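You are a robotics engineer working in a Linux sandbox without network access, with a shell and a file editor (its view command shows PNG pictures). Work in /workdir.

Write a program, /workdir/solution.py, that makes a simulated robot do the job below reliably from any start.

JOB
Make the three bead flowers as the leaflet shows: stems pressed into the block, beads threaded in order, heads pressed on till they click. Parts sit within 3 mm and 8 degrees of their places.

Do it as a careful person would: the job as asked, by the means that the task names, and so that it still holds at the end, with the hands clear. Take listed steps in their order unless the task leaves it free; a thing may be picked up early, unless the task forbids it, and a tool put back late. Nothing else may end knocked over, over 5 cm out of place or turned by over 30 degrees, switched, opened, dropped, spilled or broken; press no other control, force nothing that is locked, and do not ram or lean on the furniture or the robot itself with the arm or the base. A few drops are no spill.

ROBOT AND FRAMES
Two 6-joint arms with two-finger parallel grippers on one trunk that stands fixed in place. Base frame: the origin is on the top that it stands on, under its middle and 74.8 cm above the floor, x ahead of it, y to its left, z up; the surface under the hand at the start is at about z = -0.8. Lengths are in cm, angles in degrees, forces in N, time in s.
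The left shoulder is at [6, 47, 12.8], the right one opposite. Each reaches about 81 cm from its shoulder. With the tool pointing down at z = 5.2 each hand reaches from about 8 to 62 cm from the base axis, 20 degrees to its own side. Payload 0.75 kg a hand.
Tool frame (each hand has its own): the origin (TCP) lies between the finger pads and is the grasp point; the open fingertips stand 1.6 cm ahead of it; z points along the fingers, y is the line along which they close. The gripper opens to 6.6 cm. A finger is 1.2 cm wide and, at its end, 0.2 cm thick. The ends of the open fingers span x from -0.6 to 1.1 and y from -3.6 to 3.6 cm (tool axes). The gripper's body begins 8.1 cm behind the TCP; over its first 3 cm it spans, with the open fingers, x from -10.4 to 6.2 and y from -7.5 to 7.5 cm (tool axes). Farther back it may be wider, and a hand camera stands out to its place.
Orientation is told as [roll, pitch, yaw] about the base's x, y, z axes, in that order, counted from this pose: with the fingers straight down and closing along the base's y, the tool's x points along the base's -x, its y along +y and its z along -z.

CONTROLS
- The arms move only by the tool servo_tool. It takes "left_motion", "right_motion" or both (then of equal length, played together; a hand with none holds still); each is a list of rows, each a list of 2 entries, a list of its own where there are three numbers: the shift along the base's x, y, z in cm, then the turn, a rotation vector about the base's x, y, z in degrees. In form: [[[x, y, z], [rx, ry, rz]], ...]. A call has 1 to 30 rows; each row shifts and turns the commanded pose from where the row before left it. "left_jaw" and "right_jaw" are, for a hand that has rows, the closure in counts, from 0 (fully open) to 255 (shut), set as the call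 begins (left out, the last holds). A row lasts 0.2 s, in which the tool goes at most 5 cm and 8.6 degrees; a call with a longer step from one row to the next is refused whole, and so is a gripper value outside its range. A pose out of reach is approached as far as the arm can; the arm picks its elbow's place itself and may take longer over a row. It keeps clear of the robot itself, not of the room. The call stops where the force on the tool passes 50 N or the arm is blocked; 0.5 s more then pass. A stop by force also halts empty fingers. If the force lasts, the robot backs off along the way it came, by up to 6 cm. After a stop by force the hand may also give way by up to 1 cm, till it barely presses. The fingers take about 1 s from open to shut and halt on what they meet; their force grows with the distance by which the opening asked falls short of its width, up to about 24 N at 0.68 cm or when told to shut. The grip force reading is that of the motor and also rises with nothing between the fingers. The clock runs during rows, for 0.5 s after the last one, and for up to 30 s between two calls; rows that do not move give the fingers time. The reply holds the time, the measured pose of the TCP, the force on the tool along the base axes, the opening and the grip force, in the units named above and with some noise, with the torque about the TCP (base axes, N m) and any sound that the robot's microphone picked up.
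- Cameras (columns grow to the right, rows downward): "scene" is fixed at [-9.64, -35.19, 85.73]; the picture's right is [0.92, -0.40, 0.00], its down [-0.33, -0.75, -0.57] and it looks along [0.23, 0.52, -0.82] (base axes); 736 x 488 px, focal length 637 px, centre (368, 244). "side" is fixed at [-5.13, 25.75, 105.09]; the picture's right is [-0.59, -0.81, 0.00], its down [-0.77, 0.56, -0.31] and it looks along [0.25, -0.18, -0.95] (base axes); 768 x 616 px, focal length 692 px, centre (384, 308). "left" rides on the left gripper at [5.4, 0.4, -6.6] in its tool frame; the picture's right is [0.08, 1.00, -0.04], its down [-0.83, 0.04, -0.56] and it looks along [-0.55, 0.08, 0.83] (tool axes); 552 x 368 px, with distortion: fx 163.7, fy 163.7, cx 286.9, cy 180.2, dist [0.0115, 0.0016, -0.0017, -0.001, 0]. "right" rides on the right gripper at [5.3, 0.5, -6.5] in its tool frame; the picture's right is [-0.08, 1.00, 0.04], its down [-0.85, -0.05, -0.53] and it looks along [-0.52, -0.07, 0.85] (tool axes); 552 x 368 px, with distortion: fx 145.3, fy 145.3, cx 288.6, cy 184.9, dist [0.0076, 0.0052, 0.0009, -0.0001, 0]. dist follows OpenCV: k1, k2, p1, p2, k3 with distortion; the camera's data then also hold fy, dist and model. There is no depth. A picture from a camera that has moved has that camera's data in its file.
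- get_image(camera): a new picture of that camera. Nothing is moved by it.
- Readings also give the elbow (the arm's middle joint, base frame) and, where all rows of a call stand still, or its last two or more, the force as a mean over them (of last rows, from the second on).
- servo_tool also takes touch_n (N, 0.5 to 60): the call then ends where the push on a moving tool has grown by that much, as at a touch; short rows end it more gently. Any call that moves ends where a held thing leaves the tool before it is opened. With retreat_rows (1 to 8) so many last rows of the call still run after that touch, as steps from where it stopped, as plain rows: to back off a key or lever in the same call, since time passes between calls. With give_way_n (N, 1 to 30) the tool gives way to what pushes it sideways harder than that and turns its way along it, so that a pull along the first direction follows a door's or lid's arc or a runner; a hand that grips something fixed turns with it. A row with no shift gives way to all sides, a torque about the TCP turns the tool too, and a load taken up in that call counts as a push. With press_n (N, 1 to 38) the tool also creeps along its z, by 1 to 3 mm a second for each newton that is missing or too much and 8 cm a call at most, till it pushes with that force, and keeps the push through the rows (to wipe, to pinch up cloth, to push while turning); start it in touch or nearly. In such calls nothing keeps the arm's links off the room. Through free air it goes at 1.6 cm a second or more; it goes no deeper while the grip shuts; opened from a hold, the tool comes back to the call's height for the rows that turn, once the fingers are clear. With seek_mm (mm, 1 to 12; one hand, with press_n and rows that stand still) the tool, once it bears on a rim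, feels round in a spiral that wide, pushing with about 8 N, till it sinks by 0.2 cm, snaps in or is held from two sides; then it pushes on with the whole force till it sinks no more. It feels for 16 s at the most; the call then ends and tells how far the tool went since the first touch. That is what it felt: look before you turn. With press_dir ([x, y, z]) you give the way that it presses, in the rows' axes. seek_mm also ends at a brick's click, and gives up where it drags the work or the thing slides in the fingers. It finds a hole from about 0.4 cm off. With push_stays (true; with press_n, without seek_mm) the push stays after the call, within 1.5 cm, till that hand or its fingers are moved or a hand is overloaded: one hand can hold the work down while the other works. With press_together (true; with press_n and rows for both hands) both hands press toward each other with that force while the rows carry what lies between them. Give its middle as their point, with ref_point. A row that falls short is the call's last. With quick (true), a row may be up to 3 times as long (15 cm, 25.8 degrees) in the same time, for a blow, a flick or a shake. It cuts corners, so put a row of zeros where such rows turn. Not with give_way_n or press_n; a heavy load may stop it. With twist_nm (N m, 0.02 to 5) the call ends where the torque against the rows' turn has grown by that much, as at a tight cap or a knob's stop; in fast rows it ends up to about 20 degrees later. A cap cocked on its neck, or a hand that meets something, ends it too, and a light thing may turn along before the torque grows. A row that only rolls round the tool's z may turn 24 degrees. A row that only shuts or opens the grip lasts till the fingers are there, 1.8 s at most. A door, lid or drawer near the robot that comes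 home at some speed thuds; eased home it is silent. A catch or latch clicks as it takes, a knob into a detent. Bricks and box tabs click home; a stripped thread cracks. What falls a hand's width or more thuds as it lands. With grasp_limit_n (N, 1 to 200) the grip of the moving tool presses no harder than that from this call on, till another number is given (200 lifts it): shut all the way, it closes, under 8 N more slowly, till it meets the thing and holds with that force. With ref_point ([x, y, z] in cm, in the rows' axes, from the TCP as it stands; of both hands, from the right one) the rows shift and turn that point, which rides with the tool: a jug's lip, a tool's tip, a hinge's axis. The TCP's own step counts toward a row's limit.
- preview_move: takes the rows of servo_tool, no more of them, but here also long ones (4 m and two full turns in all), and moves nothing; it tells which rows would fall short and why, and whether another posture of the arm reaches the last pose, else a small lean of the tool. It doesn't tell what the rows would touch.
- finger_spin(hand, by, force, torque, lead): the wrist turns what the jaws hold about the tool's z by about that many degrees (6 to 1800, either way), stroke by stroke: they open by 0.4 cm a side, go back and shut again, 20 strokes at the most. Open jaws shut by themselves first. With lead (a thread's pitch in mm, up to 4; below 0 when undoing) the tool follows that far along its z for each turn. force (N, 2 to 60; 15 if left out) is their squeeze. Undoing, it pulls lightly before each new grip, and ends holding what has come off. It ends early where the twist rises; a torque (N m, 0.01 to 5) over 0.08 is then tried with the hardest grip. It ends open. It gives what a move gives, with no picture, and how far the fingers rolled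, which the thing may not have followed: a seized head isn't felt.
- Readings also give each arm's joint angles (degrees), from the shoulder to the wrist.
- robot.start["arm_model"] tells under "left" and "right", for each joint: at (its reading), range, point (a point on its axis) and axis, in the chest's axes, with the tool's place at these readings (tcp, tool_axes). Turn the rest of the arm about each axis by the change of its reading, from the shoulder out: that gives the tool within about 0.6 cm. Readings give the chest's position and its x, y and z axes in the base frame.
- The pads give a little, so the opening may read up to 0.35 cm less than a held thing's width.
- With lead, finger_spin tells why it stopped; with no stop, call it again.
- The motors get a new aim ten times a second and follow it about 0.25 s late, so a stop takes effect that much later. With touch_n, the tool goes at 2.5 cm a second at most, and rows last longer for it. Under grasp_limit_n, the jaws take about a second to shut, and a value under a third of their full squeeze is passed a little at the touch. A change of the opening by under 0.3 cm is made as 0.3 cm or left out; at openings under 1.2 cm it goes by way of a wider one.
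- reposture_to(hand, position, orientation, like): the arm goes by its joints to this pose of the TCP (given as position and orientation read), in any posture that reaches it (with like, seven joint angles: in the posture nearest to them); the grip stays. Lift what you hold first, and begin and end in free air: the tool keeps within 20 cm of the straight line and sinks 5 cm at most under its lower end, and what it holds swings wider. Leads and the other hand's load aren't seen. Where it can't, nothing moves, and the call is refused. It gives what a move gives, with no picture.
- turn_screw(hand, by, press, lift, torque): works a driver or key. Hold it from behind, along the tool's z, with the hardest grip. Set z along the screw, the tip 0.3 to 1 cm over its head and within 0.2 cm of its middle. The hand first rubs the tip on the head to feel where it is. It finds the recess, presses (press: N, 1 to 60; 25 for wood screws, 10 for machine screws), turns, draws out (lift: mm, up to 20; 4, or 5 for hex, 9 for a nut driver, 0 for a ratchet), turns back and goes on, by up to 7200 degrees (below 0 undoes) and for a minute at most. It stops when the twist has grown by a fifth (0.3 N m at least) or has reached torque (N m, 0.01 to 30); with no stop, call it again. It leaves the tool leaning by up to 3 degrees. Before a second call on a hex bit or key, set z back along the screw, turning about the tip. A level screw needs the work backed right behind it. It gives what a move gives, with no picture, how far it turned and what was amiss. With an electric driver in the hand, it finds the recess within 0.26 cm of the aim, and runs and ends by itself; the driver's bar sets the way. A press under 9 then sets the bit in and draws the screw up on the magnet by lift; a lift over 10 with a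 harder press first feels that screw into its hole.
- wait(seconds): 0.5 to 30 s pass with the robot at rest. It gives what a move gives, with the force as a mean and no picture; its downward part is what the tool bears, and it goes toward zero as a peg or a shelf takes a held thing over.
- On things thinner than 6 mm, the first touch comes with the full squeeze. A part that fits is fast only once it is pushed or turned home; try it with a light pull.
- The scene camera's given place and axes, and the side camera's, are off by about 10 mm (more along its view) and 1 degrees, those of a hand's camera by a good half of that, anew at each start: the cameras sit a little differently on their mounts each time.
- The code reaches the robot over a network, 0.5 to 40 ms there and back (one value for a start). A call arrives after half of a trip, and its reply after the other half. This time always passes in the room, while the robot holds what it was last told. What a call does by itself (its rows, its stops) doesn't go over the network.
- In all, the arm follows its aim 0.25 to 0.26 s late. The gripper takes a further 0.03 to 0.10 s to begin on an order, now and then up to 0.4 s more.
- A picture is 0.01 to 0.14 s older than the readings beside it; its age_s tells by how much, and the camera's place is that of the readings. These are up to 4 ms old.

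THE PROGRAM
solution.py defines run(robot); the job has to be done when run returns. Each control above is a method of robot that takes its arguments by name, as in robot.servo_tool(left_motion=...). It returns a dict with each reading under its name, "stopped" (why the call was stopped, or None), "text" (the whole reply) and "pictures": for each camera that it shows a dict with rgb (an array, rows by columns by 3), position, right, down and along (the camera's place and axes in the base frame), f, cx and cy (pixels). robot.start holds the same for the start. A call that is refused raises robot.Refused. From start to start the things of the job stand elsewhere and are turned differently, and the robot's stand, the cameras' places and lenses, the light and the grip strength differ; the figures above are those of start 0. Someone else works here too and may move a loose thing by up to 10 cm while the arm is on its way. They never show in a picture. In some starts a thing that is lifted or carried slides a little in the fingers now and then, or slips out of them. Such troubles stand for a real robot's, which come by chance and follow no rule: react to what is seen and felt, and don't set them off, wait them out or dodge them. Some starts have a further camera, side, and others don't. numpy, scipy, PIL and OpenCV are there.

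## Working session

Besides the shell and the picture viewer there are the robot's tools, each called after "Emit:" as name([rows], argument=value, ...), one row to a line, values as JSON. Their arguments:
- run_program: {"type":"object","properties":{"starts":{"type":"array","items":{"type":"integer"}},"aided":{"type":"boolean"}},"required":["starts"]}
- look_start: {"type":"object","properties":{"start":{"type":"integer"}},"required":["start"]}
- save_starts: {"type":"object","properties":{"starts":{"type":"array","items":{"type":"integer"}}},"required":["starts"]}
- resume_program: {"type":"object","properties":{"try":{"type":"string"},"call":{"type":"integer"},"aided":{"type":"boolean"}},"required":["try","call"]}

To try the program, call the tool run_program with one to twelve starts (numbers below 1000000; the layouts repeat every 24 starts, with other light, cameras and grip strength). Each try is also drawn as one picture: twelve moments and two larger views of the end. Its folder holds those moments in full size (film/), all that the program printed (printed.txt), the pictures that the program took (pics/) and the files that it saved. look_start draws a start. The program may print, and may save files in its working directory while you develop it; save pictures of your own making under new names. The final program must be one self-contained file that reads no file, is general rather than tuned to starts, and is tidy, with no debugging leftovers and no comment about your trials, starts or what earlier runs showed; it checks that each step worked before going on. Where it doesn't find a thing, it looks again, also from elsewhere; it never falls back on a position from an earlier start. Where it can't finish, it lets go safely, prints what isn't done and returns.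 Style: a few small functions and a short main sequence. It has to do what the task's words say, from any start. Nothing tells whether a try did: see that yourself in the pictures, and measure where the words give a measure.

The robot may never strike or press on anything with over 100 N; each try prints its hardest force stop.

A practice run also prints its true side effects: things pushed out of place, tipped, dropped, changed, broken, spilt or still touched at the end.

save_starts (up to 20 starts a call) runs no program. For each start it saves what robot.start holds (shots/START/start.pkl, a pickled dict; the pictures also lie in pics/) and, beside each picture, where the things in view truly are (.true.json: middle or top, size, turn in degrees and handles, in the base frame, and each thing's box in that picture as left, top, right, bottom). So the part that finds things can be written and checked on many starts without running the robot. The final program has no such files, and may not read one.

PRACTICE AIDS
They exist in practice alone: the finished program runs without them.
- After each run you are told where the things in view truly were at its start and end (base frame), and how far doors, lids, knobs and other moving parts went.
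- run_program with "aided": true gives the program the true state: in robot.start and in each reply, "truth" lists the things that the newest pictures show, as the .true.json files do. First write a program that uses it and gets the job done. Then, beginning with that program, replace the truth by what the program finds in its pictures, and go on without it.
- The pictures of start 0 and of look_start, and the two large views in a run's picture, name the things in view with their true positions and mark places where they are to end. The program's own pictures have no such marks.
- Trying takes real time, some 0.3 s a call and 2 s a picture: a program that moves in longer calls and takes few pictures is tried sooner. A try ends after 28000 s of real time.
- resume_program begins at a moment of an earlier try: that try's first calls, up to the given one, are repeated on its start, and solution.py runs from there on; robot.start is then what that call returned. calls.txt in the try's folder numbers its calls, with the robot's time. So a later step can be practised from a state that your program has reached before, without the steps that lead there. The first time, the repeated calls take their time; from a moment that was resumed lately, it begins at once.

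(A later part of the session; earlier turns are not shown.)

View /workdir/tmp/a.png

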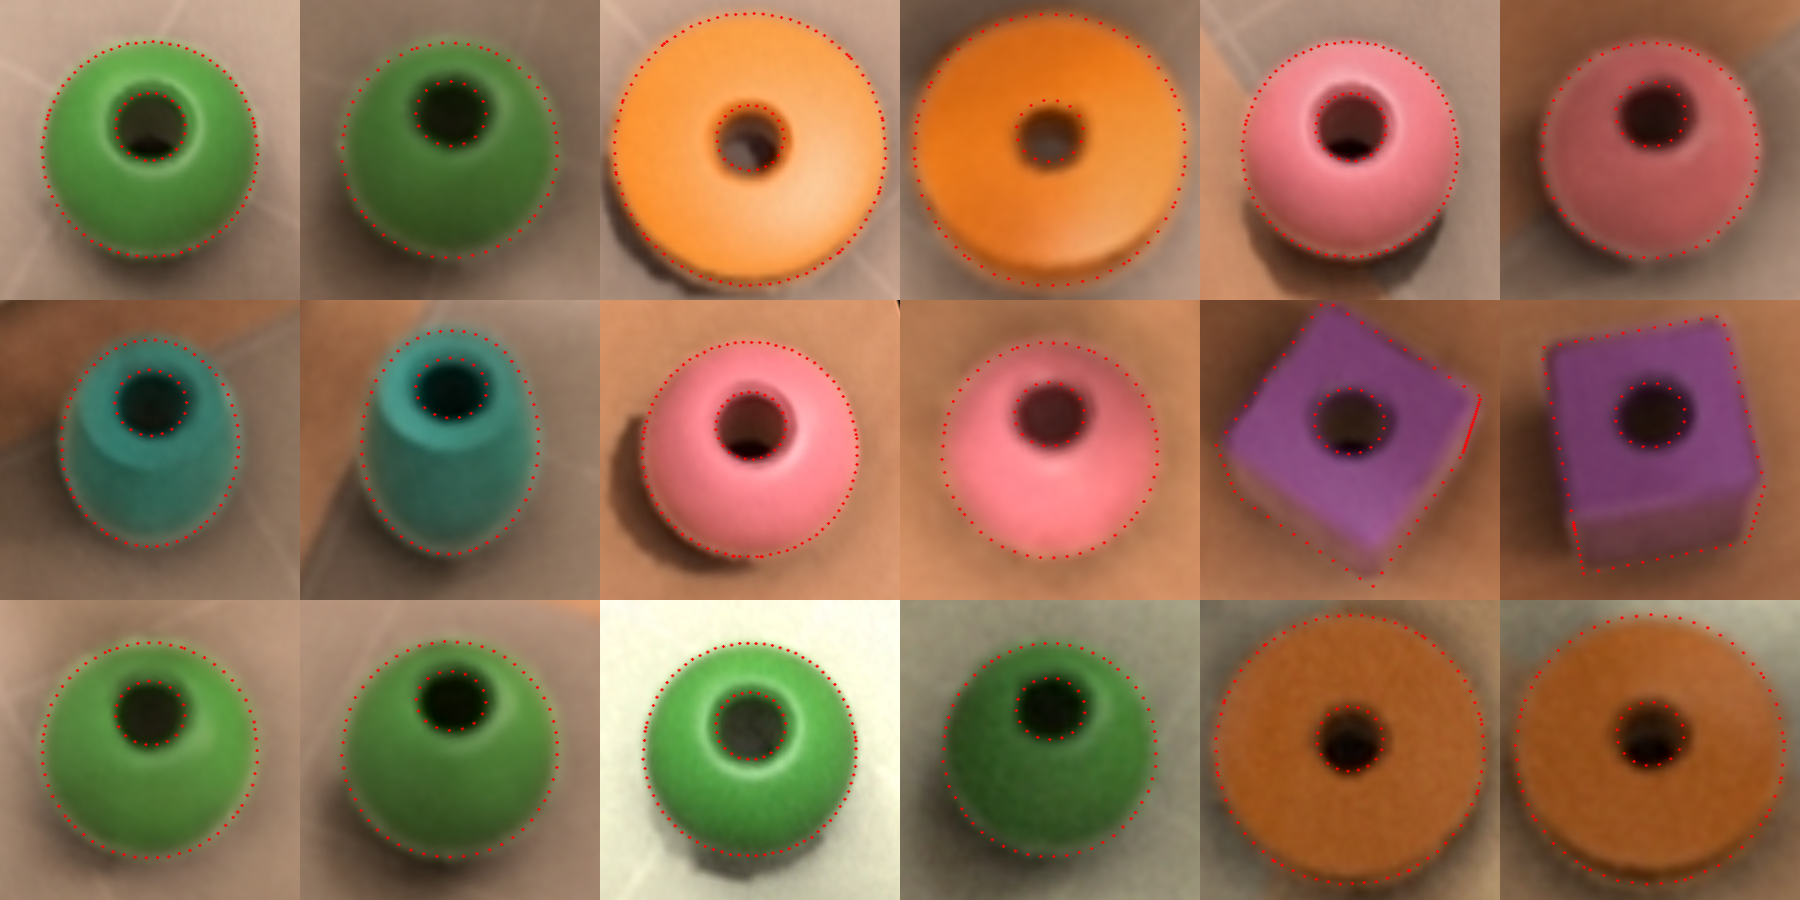

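```bash
cd /workdir && cat mk.sh rs.sh && wc -l src/*.py && cat src/a_arm.py src/b_view.py
```

```text
#!/bin/bash
# mk.sh [extra files]: development build; mk.sh final: clean build
if [ "$1" = final ]; then cat src/*.py | grep -v '#DEV' > solution.py; else cat src/*.py exp/notes.py "$@" exp/dev.py > solution.py; fi
#!/bin/bash
# rs.sh RUN CALL [extra]: dev build that goes on from the 'move' note at that call
cat > tmp/resume.py <<EOF


def _resume(self):
    import zlib
    with open('/workdir/runs/$1/notes.pkl','rb') as f:
        while True:
            n,w,z=_pk.load(f)
            if w=='move' and n==$2: break
    b=_back(_pk.loads(zlib.decompress(z)))[0];self.arms,self.scene=b.arms,b.scene
    self.busy=next((a for a in self.arms if a.side==b.busy),None)
    for a in self.arms: a.robot=self.robot
    note('scene',self)
Builder.get_bearings=_resume
Builder.__init__=lambda s,robot:setattr(s,'robot',robot)
EOF
./mk.sh tmp/resume.py "${@:3}"
  292 src/a_arm.py
  204 src/b_view.py
   79 src/c_cal.py
  127 src/d_parts.py
  124 src/e_survey.py
  197 src/f_scene.py
  223 src/g_plan.py
  146 src/h_act.py
   97 src/i_main.py
 1489 total
"""Builds the three bead flowers. Lengths are in cm, angles in degrees, forces in N."""
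import copy
import itertools
import time
from dataclasses import dataclass, field, replace

import cv2
import numpy as np
from scipy import ndimage
from scipy.spatial.transform import Rotation

X, Y, Z = np.eye(3)
DOWN = np.diag([-1.0, 1.0, -1.0])


class Failed(Exception):
    """A step did not work out."""


# ---------------------------------------------------------------- geometry

def norm(v):
    return np.linalg.norm(v, axis=-1)


def unit(v):
    return v / np.maximum(norm(v), 1e-9)[..., None]


def flat(v):
    return v * [1, 1, 0]


def turn(vector):
    """Rotation matrix of a rotation vector."""
    return cv2.Rodrigues(np.radians(vector))[0]


def turn_between(start, end):
    return Rotation.from_matrix(end @ start.T).as_rotvec(degrees=True)


def angle(a, b):
    return np.degrees(np.arctan2(max((a @ a) * (b @ b) - (a @ b) ** 2, 0) ** 0.5, a @ b))


def swing(a, b):
    """The smallest rotation that takes direction a to direction b."""
    return turn(unit(np.cross(a, b)) * angle(a, b))


def heading(v):
    return np.degrees(np.arctan2(v[1], v[0]))


def wrap(degrees, period=360):
    return (degrees + period / 2) % period - period / 2


def circle(count):
    t = np.linspace(0, 2 * np.pi, count, endpoint=False)
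    return np.c_[np.cos(t), np.sin(t), 0 * t]


def lattice(*axes):
    return np.stack(np.meshgrid(*axes, indexing="ij"), -1).reshape(-1, len(axes)).astype(float)


def damped_solve(matrix, target, damping=0.06):
    return np.linalg.solve(matrix.T @ matrix + damping**2 * np.eye(matrix.shape[1]), matrix.T @ target)


@dataclass
class Pose:
    p: np.ndarray
    R: np.ndarray = field(default_factory=lambda: np.eye(3))

    def __call__(self, points):
        return self.p + np.asarray(points) @ self.R.T

    def __mul__(self, other):
        return Pose(self(other.p), self.R @ other.R)

    def __add__(self, shift):
        return Pose(self.p + shift, self.R)

    @property
    def inv(self):
        return Pose(-self.p @ self.R, self.R.T)

    @property
    def axis(self):
        return self.R[:, 2]

    def towards(self, other, share):
        return Pose(self.p + share * (other.p - self.p), turn(share * turn_between(self.R, other.R)) @ self.R)


@dataclass(eq=False)
class Solid:
    """A box whose upright edges may be rounded."""
    pose: Pose
    half: np.ndarray
    rounding: float = 0.0

    @property
    def points(self):
        corners = lattice(*[np.linspace(-1, 1, 5)] * 3) * (self.half - self.rounding * (X + Y))
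        return self.pose((corners[:, None] + self.rounding * circle(8)).reshape(-1, 3))

    def distance(self, points):
        x, y, z = np.moveaxis(abs((points - self.pose.p) @ self.pose.R) - self.half, -1, 0)
        return corner_distance(corner_distance(x + self.rounding, y + self.rounding) - self.rounding, z)


def corner_distance(a, b):
    return np.hypot(np.maximum(a, 0), np.maximum(b, 0)) + np.minimum(np.maximum(a, b), 0)


# ---------------------------------------------------------------- arms

UPPER_ARM, FOREARM, HAND = np.array([5.955, 0, 30]), 30.0, 19.98
FULL_GAP, FINGERTIP = 6.6, 1.6
JOINTS = [0, 1, 3, 4, 5, 6]
STIFFNESS = np.radians([43, 265, 227, 78, 37, 10]) * 100   # N cm for each degree
FRICTION = np.array([0.35, 0.45, 0.3, 0.05, 0.1, 0.1])     # degrees by which a joint trails its aim
SAG, SAG_PER_CM = np.array([0, 0, 0.25, 0, 0.15, 0]), np.array([0, 0.025, 0, 0, 0, 0])
ROW_LIMITS, SINK_STEP = np.array([4.5, 8.3]), 0.4


class Arm:
    """One arm. Poses are true poses: the calibrated joint offsets are taken into account."""

    def __init__(self, robot, side):
        model = robot.start["arm_model"][side]
        self.robot, self.side = robot, side
        self.sign = model["axis"][0][2]
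        self.shoulder = np.add(model["point"][1], robot.start["chest position"])
        self.limits = np.array(model["range"])[JOINTS]
        self.offsets, self.balance, self.heard = np.zeros(6), np.ones(3), ""
        self.load = None   # the part in the fingers, placed in the tool's frame
        self.read(robot.start)
        self.forget_aim()
        self.mount = self.told_mount = self.pose.inv * camera_pose(robot.start["pictures"][side])

    def links(self, q):
        """Frames at the shoulder, the elbow, the wrist and the TCP."""
        upper = Pose(self.shoulder, turn(Z * self.sign * q[0]) @ turn(Y * q[1]))
        fore = upper * Pose(UPPER_ARM, turn(Y * q[2]))
        wrist = fore * Pose(Z * FOREARM, turn(Z * self.sign * q[3]) @ turn(Y * q[4]))
        return upper, fore, wrist, wrist * Pose(Z * HAND, turn(Z * self.sign * q[5]))

    def tool(self, q):
        return self.links(q)[3]

    def jacobian(self, q):
        """Shift and turn of the tool for one degree of each joint."""
        upper, fore, wrist, tool = self.links(q)
        axes = np.array([self.sign * Z, upper.R[:, 1], fore.R[:, 1],
                         self.sign * fore.axis, wrist.R[:, 1], self.sign * tool.axis])
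        levers = tool.p - np.array([upper.p, upper.p, fore.p, wrist.p, wrist.p, wrist.p])
        return np.c_[np.radians(np.cross(axes, levers)), axes].T

    def joints_for(self, pose, spare=1.0):
        """Joint angles for a tool pose, or None where it is out of reach."""
        reach = pose.p - HAND * pose.axis - self.shoulder
        span, upper = norm(reach), norm(UPPER_ARM)
        if not 8 < span < upper + FOREARM - 0.5 - 0.1 * spare:
            return None
        lean = angle(reach, Z) - np.degrees(np.arccos((span**2 + upper**2 - FOREARM**2) / (2 * span * upper)))
        fore = angle(reach, Z) + np.degrees(np.arccos((span**2 + FOREARM**2 - upper**2) / (2 * span * FOREARM)))
        lean -= angle(UPPER_ARM, Z)
        w = (turn(Z * heading(reach)) @ turn(Y * fore)).T @ pose.R
        q = np.array([self.sign * heading(reach), lean, fore - lean, self.sign * heading(w[:, 2]),
                      angle(w[:, 2], Z), self.sign * heading([-w[2, 0], w[2, 1]])])
        inside = np.all((q - self.offsets > self.limits[:, 0] + spare) & (q - self.offsets < self.limits[:, 1] - spare))
        return q if inside and q[4] > 8 + spare and abs(q[3]) < 110 else None

    @property
    def joints(self):
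        return self.q + self.offsets

    @property
    def pose(self):
        return self.tool(self.joints)

    def sharpened(self, q, told):
        """Rounded joint readings, made finer by the reading of the tool's pose."""
        rough, weights = self.tool(q), np.repeat([20.0, 3.0], 3)
        miss = np.r_[told.p - rough.p, turn_between(rough.R, told.R)]
        return q + damped_solve(self.jacobian(q) * weights[:, None], miss * weights, 1)

    def read(self, reply):
        def get(name):
            return np.array(reply[f"{self.side}_{name}"])
        told = Pose(get("position"), Rotation.from_euler("xyz", get("orientation"), degrees=True).as_matrix() @ DOWN)
        self.q = self.sharpened(get("joint angles")[JOINTS], told)
        self.gap, self.push = float(get("finger_gap")), get("ft_force")[2]
        self.heard += str(reply.get("heard") or "")

    def forget_aim(self):
        self.aim, self.goal, self.way, self.lead = self.q, self.joints, np.zeros(6), np.zeros(6)

    def sync(self):
        """Makes the pose that the motors aim at equal to the present one, and thereby known."""
        pose = self.tool(self.q)
        self.forget_aim()
        self.read(self.robot.reposture_to(
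            hand=self.side, position=pose.p.tolist(), like=np.insert(self.q, 2, 0).tolist(),
            orientation=Rotation.from_matrix(pose.R @ DOWN).as_euler("xyz", degrees=True).tolist()))

    def rows_to(self, q):
        """Rows that turn the joints evenly to q, aiming beyond it by their friction and sag."""
        self.way = np.clip(self.way + (q - self.goal) / 0.04, -1, 1)
        sag = SAG + SAG_PER_CM * norm(flat(self.links(q)[2].p - self.shoulder))
        start, self.aim, self.goal = self.aim, q - self.offsets + self.lead + FRICTION * self.way - sag, q
        count = 1
        while True:
            poses = [self.tool(between) for between in np.linspace(start, self.aim, count + 1)]
            rows = np.array([[b.p - a.p, turn_between(a.R, b.R)] for a, b in zip(poses, poses[1:])])
            load = np.max(norm(rows) / ROW_LIMITS)
            if load <= 1:
                return rows.tolist()
            count = int(np.ceil(count * load))

    def play(self, path, gap=None):
        """Sends the joints through a list of postures; gap sets the opening of the fingers first."""
        jaw = {} if gap is None else {f"{self.side}_jaw": int(np.clip(255 * (1 - gap / FULL_GAP), 0, 255))}
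        rows = [row for q in path for row in self.rows_to(q)]
        for first in range(0, len(rows), 30):
            reply = self.robot.servo_tool(**{f"{self.side}_motion": rows[first:first + 30]}, **jaw)
            self.read(reply)
            if reply["stopped"]:
                self.forget_aim()
                raise Failed(reply["stopped"])

    def grip(self, gap):
        self.play([self.goal] * 3, gap)

    def postures(self, start, end, step):
        """Joint angles along a straight line of the tool; None for those out of reach."""
        count = int(max(norm(end.p - start.p), norm(turn_between(start.R, end.R)) / 2) / step) + 1
        return [self.joints_for(start.towards(end, (i + 1) / count), 0) for i in range(count)]

    def line(self, pose, step=3.0, gap=None):
        path = self.postures(self.tool(self.goal), pose, step)
        if any(q is None for q in path):
            raise Failed(f"out of the {self.side} arm's reach")
        self.play(path, gap)

    def steer(self, point, gain=0.7):
        """Learns by how much a point of the tool misses its place. The wrist, which sticks least, mends it sideways."""
        pose, jacobian = self.pose, self.jacobian(self.joints)
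        miss = np.clip(self.tool(self.goal)(point) - pose(point), -0.7, 0.7) * gain
        moves = jacobian[:3] + np.cross(np.radians(jacobian[3:].T), pose.R @ point).T
        self.lead = self.lead + damped_solve(jacobian, [0, 0, 0.7 * miss[2], 0, 0, 0])
        self.lead[3:5] += damped_solve(moves[:2, 3:5], miss[:2])

    def sink(self, pose, point=np.zeros(3), steps=4):
        """Comes down onto a pose in short steps, so that no joint sticks or reverses, and steers on the way."""
        self.line(pose + steps * SINK_STEP * Z, 2)
        for left in range(steps - 1, -1, -1):
            self.steer(point)
            self.line(pose + left * SINK_STEP * Z)

    def probe(self, pose):
        """Goes gently below a pose till something resists, and tells how far the tool got."""
        idle = self.push
        DEV["probe"] = []  #DEV
        for depth in (0.1, 0.4, 0.7, 1.0, 1.3):
            self.line(pose + -depth * Z)
            DEV["probe"].append(f"{self.pose.p[2] - pose.p[2]:.2f}/{self.push - idle:.0f}")  #DEV
            if self.push - idle > 6:
                break
        say("      probe", *DEV["probe"])  #DEV
        return pose.p[2] - self.pose.p[2]

    def press(self, pose, force):
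        """Bends the soft joints just so far that the tool at this pose pushes straight down with that force."""
        q = self.joints_for(pose, 0)
        q = q + np.degrees(self.jacobian(q)[2] * -force) / STIFFNESS
        self.play(np.linspace(self.goal, q, 3)[1:])


def tool_pose(position, yaw, tilt):
    """The tool with its camera looking towards the yaw and its fingers tilted that way from straight down."""
    return Pose(np.array(position, float), turn(Z * yaw) @ turn(-Y * tilt) @ DOWN)


def camera_pose(picture):
    axes = np.stack([picture[name] for name in ("right", "down", "along")], 1)
    return Pose(np.array(picture["position"], float), Rotation.from_matrix(axes).as_matrix())


# ---------------------------------------------------------------- pictures

CHROMA_AXES = unit(np.array([[1, -1, 0], [1, 1, -2]])).T.astype(np.float32)
FINGER_GREY = np.array([1.09, 1.0, 0.93])
EDGE_BIAS = 0.5   # pixels by which blur may make all outlines look wider or narrower
# Hue, usual saturation and hue tolerance in log-chroma space.
COLOURS = {"green": (146, 0.42, 45), "teal": (-151, 0.45, 35), "blue": (-112, 0.45, 35), "purple": (-55, 0.38, 38),
           "pink": (-4, 0.24, 45), "red": (28, 0.85, 30), "orange": (59, 0.7, 35), "yellow": (85, 0.85, 28),
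           "brown": (50, 0.45, 40), "wood": (65, 0.4, 60)}


class View:
    """A hand camera's picture and the place that it was taken from."""

    def __init__(self, picture, arm):
        self.rgb, self.arm, self.gap = picture["rgb"], arm, arm.gap
        self.size = np.array(self.rgb.shape[1::-1])
        self.focal = np.array([picture["f"], picture.get("fy", picture["f"])])
        self.middle = np.array([picture["cx"], picture["cy"]]) - 0.5
        self.dist = np.array(picture.get("dist", np.zeros(5)))
        self.q = arm.sharpened(arm.q, camera_pose(picture) * arm.told_mount.inv)
        self.follow_arm()

    def follow_arm(self):
        """Applies the arm's calibration to the camera's place and colours, and masks the fingers."""
        self.tool = self.arm.tool(self.q + self.arm.offsets)
        self.pose = self.tool * self.arm.mount
        self.colours = np.minimum(self.rgb * self.arm.balance, 255).astype(np.float32)
        self.hidden = np.zeros(self.rgb.shape[:2], np.uint8)
        for piece in finger_pieces(self.gap):
            self.hide(self.tool(piece))

    def hide(self, points):
        """Masks a convex thing."""
        points = points[(points - self.pose.p) @ self.pose.axis > 0.2]
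        if len(points):
            pixels = self.project(points).astype(np.float32)
            cv2.fillConvexPoly(self.hidden, np.round(8 * cv2.convexHull(pixels)).astype(np.int32), 1, shift=3)

    def in_hand(self):
        """The view as if it had ridden along with the hand since, like the part that the hand holds."""
        view = copy.copy(self)
        view.pose = self.arm.pose * self.arm.mount
        return view

    def project(self, points):
        local = (np.asarray(points) - self.pose.p) @ self.pose.R
        xy = local[..., :2] / np.maximum(local[..., 2:], 0.2)
        k1, k2, p1, p2 = self.dist[:4]
        x, y = np.clip(xy[..., 0], -3, 3), np.clip(xy[..., 1], -3, 3)
        r2 = np.minimum(x * x + y * y, 1.1 * np.sum((self.size / 2 / self.focal) ** 2))
        skew = np.stack([2 * p1 * x * y + p2 * (r2 + 2 * x * x), p1 * (r2 + 2 * y * y) + 2 * p2 * x * y], -1)
        return (xy * (1 + k1 * r2 + k2 * r2 * r2)[..., None] + skew) * self.focal + self.middle

    def local_rays(self, pixels):
        matrix = np.r_[np.c_[np.diag(self.focal), self.middle], [Z]]
        xy = cv2.undistortPoints(np.array(pixels, float).reshape(-1, 1, 2), matrix, self.dist)[:, 0]
        return unit(np.c_[xy, np.ones(len(xy))])

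    def shows(self, pixels):
        return sample(self.hidden, pixels, outside=1) == 0

    def zoom(self, points):
        """Pixels for each cm at these points."""
        return self.focal[0] / norm(points - self.pose.p)


def look(arm):
    """Takes a picture once the hand has come to rest."""
    time.sleep(0.4)
    return View(arm.robot.get_image(camera=arm.side)["pictures"][arm.side], arm)


def finger_pieces(gap):
    """Convex pieces of both fingers in the tool frame."""
    sections = [(1.6, -0.2, 0.9, 0.2), (-1.5, -0.9, 1.6, 1.4), (-3.6, -2.0, 2.2, 2.6), (-6.8, -2.4, 2.2, 2.6)]
    return [np.array([[x, side * (gap / 2 + y), z] for z, *xs, thick in pair for x in xs for y in (0, thick)])
            for side in (-1, 1) for pair in zip(sections, sections[1:])]


def sample(image, pixels, outside=0):
    """Interpolated image values at an array of pixel positions."""
    shape = pixels.shape[:-1]
    where = pixels.astype(np.float32).reshape(-1, shape[-1] if shape else 1, 2)
    values = cv2.remap(image, where, None, cv2.INTER_LINEAR, borderValue=outside)
    return values.reshape(shape + image.shape[2:])


def logs(rgb):
    return np.log(rgb + 8)


def likeness(rgb, colour):
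    """How well pixels match a colour: 0 is not at all, 1 is fully."""
    chroma = logs(rgb) @ CHROMA_AXES
    if colour == "white":
        return np.clip(1.4 - norm(chroma) / 0.16, 0, 1)
    hue, saturation, tolerance = COLOURS[colour]
    along, across = np.moveaxis(chroma @ turn(Z * hue)[:2, :2].astype(np.float32), -1, 0)
    off = np.degrees(np.arctan2(across, along)) / tolerance
    return np.clip(along / saturation, 0, 1.2) * np.clip(1 - off**2, 0, 1)


# ---------------------------------------------------------------- fitting outlines

@dataclass
class Piece:
    """A convex piece of a thing. A mark lies on the other pieces and faces one way; a hole is a colourless mark."""
    points: np.ndarray
    colour: str = None
    faces: np.ndarray = None


def trace(view, pieces):
    """For each visible (pose, piece): its index, points along its outline, their pixels and outward normals.

    Later pieces hide earlier ones, and pieces of one colour merge.
    """
    loops = []
    for index, (pose, piece) in enumerate(pieces):
        if piece.faces is None or angle(pose.R @ piece.faces, view.pose.p - pose(piece.points[0])) < 72:
            pixels = view.project(pose(piece.points))
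            loop = cv2.convexHull(pixels.astype(np.float32), returnPoints=False)[:, 0]
            steps = np.diff(pixels[np.r_[loop, loop[0]]], axis=0)
            loops.append((index, pose, piece, loop, pixels[loop], norm(steps), unit(steps)[:, ::-1] * [1, -1]))
    for index, pose, piece, loop, _, lengths, normals in loops:
        way = np.r_[0, np.cumsum(lengths + lengths.mean())]
        spots = np.linspace(0, way[-1], int(np.clip(lengths.sum() / 2, 14, 160)), endpoint=False)
        points = np.stack([np.interp(spots, way, column) for column in piece.points[np.r_[loop, loop[0]]].T], 1)
        pixels = view.project(pose(points))
        normals = normals[np.minimum(np.searchsorted(way, spots, "right"), len(loop)) - 1]
        seen = view.shows(pixels + 1.5 * normals)
        for other, _, cover, _, corners, _, sides in loops:
            merged = other < index and piece.faces is None and piece.colour == cover.colour
            if cover.faces is None and (other > index or merged):
                seen &= np.max((pixels + normals) @ sides.T - np.sum(corners * sides, 1), 1) > 0
        if seen.sum() >= 3:
            yield index, points[seen], pixels[seen], normals[seen]


def edges(view, pixels, normals, colour, reach):
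    """For each normal the way to the likeliest edge of a piece, its strength and how well its colour fits (0 to 1)."""
    steps = np.arange(-round(2 * reach) - 6, round(2 * reach) + 7) / 2
    lines = pixels[:, None] + normals[:, None] * steps[:, None]
    beside = normals[:, None, ::-1] * [0.8, -0.8]
    profile = sum(sample(view.colours, lines + k * beside) for k in (-1, 0, 1)) / 3
    slope = ndimage.gaussian_filter1d(profile, 1.3, axis=1, order=1)
    steep = np.hypot(slope.mean(2), 1.5 * norm(slope @ CHROMA_AXES))
    profile = ndimage.uniform_filter1d(profile, 3, axis=1)
    change = np.roll(logs(profile), -3, 1) - np.roll(logs(profile), 3, 1)
    fits, contrast = np.maximum(change.mean(2), 0), 0
    if colour:
        like = likeness(profile, colour)
        inside, outside = np.roll(like, 3, 1), np.roll(like, -3, 1)
        contrast = np.hypot(change.mean(2), norm(change @ CHROMA_AXES))
        fits = np.maximum(inside - outside, 0) + inside * contrast * (1.5 if colour == "white" else 0.7)
        contrast = contrast * (outside < inside + 0.1)
    peak = (steep >= np.roll(steep, 1, 1)) & (steep > np.roll(steep, -1, 1)) & (abs(steps) <= reach) & view.shows(lines)
    strength, fits = np.tanh(2.5 * fits + 0.6 * contrast) * peak, np.minimum(5 * fits, 1) * peak
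    rows, best = np.arange(len(pixels)), np.argmax(strength * np.exp(-(steps / reach) ** 2), 1)
    a, b, c = steep[rows, best - 1], steep[rows, best], steep[rows, best + 1]
    ways = steps[best] + np.clip(0.25 * (a - c) / np.minimum(a - 2 * b + c, -1e-6), -0.3, 0.3)
    return ways, strength[rows, best], fits[rows, best]


def fit(views, model, spread, reach=0.5):
    """Fits outlines to the edges in some views.

    model(x, view) lists (pose, piece) pairs for the unknowns x, which are expected within spread of zero.
    Returns x and, for each piece, how many of its outline's points lie on an edge and how many are in sight.
    """
    spread = np.array(spread, float)
    x = np.zeros(len(spread))
    counts = np.zeros((2, len(model(x, None))))
    for shrink in (1, 1, 0.7, 0.45, 0.25, 0.1, 0.1):
        rows = []
        for view in views:
            pieces, nudged = model(x, view), [model(x + nudge, view) for nudge in np.diag(0.01 * spread)]
            for index, points, pixels, normals in trace(view, pieces):
                span = np.clip(shrink * reach * view.zoom(pieces[index][0](points.mean(0))), 1.5, 40)
                moved = view.project([other[index][0](points) for other in nudged])
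                rows.append((100 * np.sum((moved - pixels) * normals, 2).T,
                             *edges(view, pixels, normals, pieces[index][1].colour, span),
                             np.full(len(points), span), np.full(len(points), index)))
        if not rows:
            return x, 0 * counts
        slopes, misses, strengths, fits, reaches, owners = map(np.concatenate, zip(*rows))
        slopes = np.c_[slopes, np.full(len(slopes), EDGE_BIAS)]
        step, weights = np.zeros(len(x) + 1), strengths / reaches
        for _ in range(4):
            step = np.linalg.lstsq(np.r_[slopes * weights[:, None], np.eye(len(step))],
                                   np.r_[misses * weights, -x / spread, 0], rcond=None)[0]
            weights = strengths / reaches / np.sqrt(1 + (4 * (misses - slopes @ step) / reaches) ** 2)
        x = x + step[:-1] * spread
        hits = (abs(misses - slopes @ step) < 1.1) * fits
        counts = np.array([np.bincount(owners, w, counts.shape[1]) for w in (hits, None)], float)
    return x, counts


def lathe(profile, count=24):
    """Points of a solid of revolution with the given (radius, height) profile."""
    return np.concatenate([radius * circle(count) + height * Z for radius, height in profile])
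```

```bash
cd /workdir && cat src/c_cal.py src/d_parts.py
```

```text
# ---------------------------------------------------------------- calibration

class Matches:
    """Spots that show in two pictures each: the two views and the two rays in their cameras' axes."""

    def __init__(self, views):
        self.views, found = views, []
        features = [self.features(view) for view in views]
        for (i, (rays_i, looks_i)), (j, (rays_j, looks_j)) in itertools.combinations(enumerate(features), 2):
            if min(len(rays_i), len(rays_j)) < 2:
                continue
            apart = np.sqrt(np.maximum(2 - 2 * looks_i @ looks_j.T, 0))
            best, two = apart.argmin(1), np.partition(apart, 1, axis=1)
            sure = (two[:, 0] < 0.75 * two[:, 1]) & (apart.argmin(0)[best] == np.arange(len(best)))
            found += [((i, j), (rays_i[k], rays_j[best[k]])) for k in np.flatnonzero(sure)]
        self.pairs, self.rays = map(np.array, zip(*found))

    @staticmethod
    def features(view):
        sift = cv2.SIFT_create(contrastThreshold=0.015, enable_precise_upscale=True)
        spots, looks = sift.detectAndCompute(cv2.cvtColor(view.rgb, cv2.COLOR_RGB2GRAY),
                                             1 - cv2.dilate(view.hidden, np.ones((11, 11))))
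        small = [i for i, spot in enumerate(spots) if spot.size < 12]
        if not small:
            return [], []
        return view.local_rays([spots[i].pt for i in small]), np.sqrt(looks / looks.sum(1, keepdims=True))[small]

    def lines(self, cameras):
        origins = np.array([camera.p for camera in cameras])[self.pairs]
        rays = np.einsum("nkij,nkj->nki", np.array([camera.R for camera in cameras])[self.pairs], self.rays)
        return origins[:, 0], origins[:, 1], rays[:, 0], rays[:, 1]

    def misses(self, cameras):
        """Angles by which the two rays of each match pass each other."""
        a, b, u, v = self.lines(cameras)
        base = unit(a - b)
        return np.degrees(np.sum(np.cross(u, v) * base, 1) / np.hypot(norm(np.cross(u, base)), norm(np.cross(v, base))))

    def points(self):
        """The places of the spots whose rays meet clearly."""
        cameras = [view.pose for view in self.views]
        a, b, u, v = self.lines(cameras)
        normal = np.cross(u, v)
        depth = np.sum(np.cross(b - a, v) * normal, 1) / np.sum(normal * normal, 1)
        return (a + depth[:, None] * u)[(abs(self.misses(cameras)) < 0.15) & (norm(normal) > 0.15) & (depth > 10)]


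def calibrate(arms, matches):
    """Finds the joint offsets and camera mounts with which the rays of all matches meet."""
    spread = np.tile(np.repeat([2.0, 1.5, 3.0, 0.5, 0.5], [1, 2, 3, 3, 3]), len(arms))

    def misses(x):
        for arm, own in zip(arms, np.split(x * spread, len(arms))):
            arm.offsets, arm.mount = own[:6], Pose(arm.told_mount.p + own[6:9], turn(own[9:]) @ arm.told_mount.R)
        return matches.misses([view.arm.tool(view.q + view.arm.offsets) * view.arm.mount for view in matches.views])

    x, eye = np.zeros(len(spread)), np.eye(len(spread))
    for scale in (4, 3, 2, 1.2, 0.7, 0.4, 0.25, 0.15, 0.15, 0.15):
        miss, step = misses(x), np.zeros(len(x))
        slopes = np.stack([(misses(x + 1e-3 * nudge) - miss) / 1e-3 for nudge in eye], 1)
        for _ in range(4):
            weights = 1 / (1 + ((miss + slopes @ step) / scale) ** 2) / scale
            step = -np.linalg.lstsq(np.r_[slopes * weights[:, None], eye], np.r_[miss * weights, x], rcond=None)[0]
        x = x + step
    if np.sum(abs(misses(x)) < 0.15) < max(100, 0.1 * len(miss)):
        raise Failed("the hand cameras' pictures do not fit together")
    for arm in arms:
        balance_colours(arm, [view for view in matches.views if view.arm is arm])
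    for view in matches.views:
        view.follow_arm()


def balance_colours(arm, views):
    """Takes a camera's colour cast from its grey fingers."""
    pixels = np.median([view.rgb[views[0].hidden > 0] for view in views], 0)
    gains = FINGER_GREY / pixels[pixels.sum(1) <= np.percentile(pixels.sum(1), 60)].mean(0)
    arm.balance = gains / gains.min()


# ---------------------------------------------------------------- the kit

STEMS = {"yellow": (9.07, 3), "green": (13.7, 5), "orange": (12.55, 4)}   # length, and beads that fit on it
BEADS = {"green": ("round", 3), "purple": ("cube", 2), "teal": ("barrel", 1), "pink": ("round", 2),
         "orange": ("disc", 2), "yellow": ("barrel", 1), "white": ("round", 1)}
BLOCK, RING_SPACING, STEM_DEPTH, HEAD_DEPTH = np.array([22, 8, 3.2]), 7.0, 2.2, 1.2


@dataclass(eq=False)
class Part:
    """A part of the kit. Its frame lies in the middle of its foot, with z up along its hole."""
    sort: str
    colour: str
    pieces: list
    waist: float            # height at which it is gripped
    sides: int = 0          # faces or petals; 0 for a round part
    pose: Pose = None       # None while its place is unknown

    def __post_init__(self):
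        self.points = np.concatenate([piece.points for piece in self.pieces])
        self.radius, self.height = norm(flat(self.points)).max(), self.points[:, 2].max()

    def __str__(self):
        return f"{self.colour} {self.sort}"

    @property
    def middle(self):
        return self.pose(self.waist * Z)

    @property
    def upright(self):
        return angle(self.pose.axis, Z) < 20

    @property
    def solid(self):
        half = np.array([self.radius, self.radius, self.height / 2])
        return Solid(self.pose * Pose(half * Z), half, self.radius)

    def resting(self, place, lean, yaw):
        """The part as it lies with its middle over a place, leaning towards the yaw."""
        rotation = turn(Z * yaw) @ turn(Y * lean) @ turn(Z * 180 / (self.sides or 0.5))
        return self.at(Pose(place - flat(rotation[:, 2]) * self.waist - Z * np.min(self.points @ rotation[2]), rotation))

    def at(self, pose):
        return replace(self, pose=pose)

    def scaled(self, scale):
        pieces = [replace(piece, points=scale * piece.points) for piece in self.pieces]
        return replace(self, pieces=pieces, waist=scale * self.waist)


def bead(colour, form):
    radius, end, half = {"round": (1.2, 0.62, 1.03), "disc": (1.5, 1.4, 0.57), "barrel": (0.98, 0.7, 1.3),
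                         "cube": (1.38, 1.38, 1.0)}[form]
    profile = [(np.sqrt(radius**2 - (radius**2 - end**2) * t * t), half * (1 + t)) for t in np.linspace(-1, 1, 7)]
    sides = 4 if form == "cube" else 0
    holes = [Piece(lathe([(0.36, half + way * half)], 16), None, way * Z) for way in (1, -1)]
    return Part("bead", colour, [Piece(lathe(profile, sides or 24), colour)] + holes, half, sides)


def blossom(colour, petals, spread, width, low, high):
    plate = [lathe([(width, low), (width, high)], 16) + spread * way for way in circle(petals)]
    plate.append(lathe([(spread, low), (spread, high)]))
    eye = lathe([(0.78, high), (0.73, high + 0.28), (0.4, high + 0.43), (0, high + 0.48)])
    pieces = [socket()] + [Piece(points, colour) for points in plate] + [Piece(eye, "yellow", Z)]
    return Part("head", colour, pieces, (low + high) / 2, petals)


def rod(colour, radius, low, high):
    return Piece(lathe([(radius, low), (radius, high)], 16), colour)


def socket():
    return Piece(lathe([(0.98, 0), (0.92, 1.45)]), "green")


def kit(scale):
    cup = lathe([(0.9, 1.45), (1.25, 1.7), (1.53, 2.2), (1.65, 3), (1.56, 3.75), (1.38, 4.62)])
    parts = [Part("stem", colour, [rod(colour, 0.29, 0, length)], length - 2) for colour, (length, _) in STEMS.items()]
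    parts += [Part("head", "red", [socket(), Piece(cup, "red")], 3.0),
              blossom("blue", 5, 1.3, 0.97, 1.45, 2.4), blossom("white", 9, 1.77, 0.51, 1.4, 2.25)]
    parts += [bead(colour, form) for colour, (form, count) in BEADS.items() for _ in range(count)]
    return [part.scaled(scale) for part in parts]


def ring(colour, scale):
    """A coloured ring on the block and the hole in it."""
    return [Piece(1.8 * scale * circle(32), colour, Z), Piece(0.41 * scale * circle(16), None, Z)]


def nudged(pose, x, pivot):
    """A pose shifted by x[:3] and turned by x[3:] about a point of its own."""
    return Pose(pose(pivot) + x[:3], turn(x[3:6]) @ pose.R) * Pose(-pivot)


def share(counts):
    """The share of some outlines that lies on edges."""
    return counts[0].sum() / (counts[1].sum() + 8)


def measure(views, part, reach, spread):
    """The pose of a part that lies within reach of where it is thought to be, and how well its pieces show there.

    spread tells by how much it may be shifted along x, y, z and tipped about x, y.
    """
    def model(x, _):
        return list(itertools.product([nudged(part.pose, x, part.waist * Z)], part.pieces))
    x, counts = fit(views, model, [*spread, 15 if part.sides or not part.upright else 0.01], reach)
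    return nudged(part.pose, x, part.waist * Z), counts


def certainty(part, counts):
    """How well a part shows: the mean share of its outlines of each colour, and of its hole, that lies on edges."""
    colours = np.array([str(piece.colour) for piece in part.pieces])
    groups = [counts[:, colours == colour] for colour in set(colours)]
    return np.mean([share(group) for group in groups if group[1].sum() > 0.08 * counts[1].sum()] or [0])


def locate(views, part, reach):
    """The pose of a loose part and how certain it is. A standing stem has its end in a hole."""
    lean = 0.5
    if part.sort == "stem" and part.upright:
        part, lean = replace(part, pieces=[rod(part.colour, part.radius, 2.6, part.height)]), 1.0
    pose, counts = measure(views, part, reach, [reach, reach, 0.3, lean, lean])
    return pose, certainty(part, counts)
```

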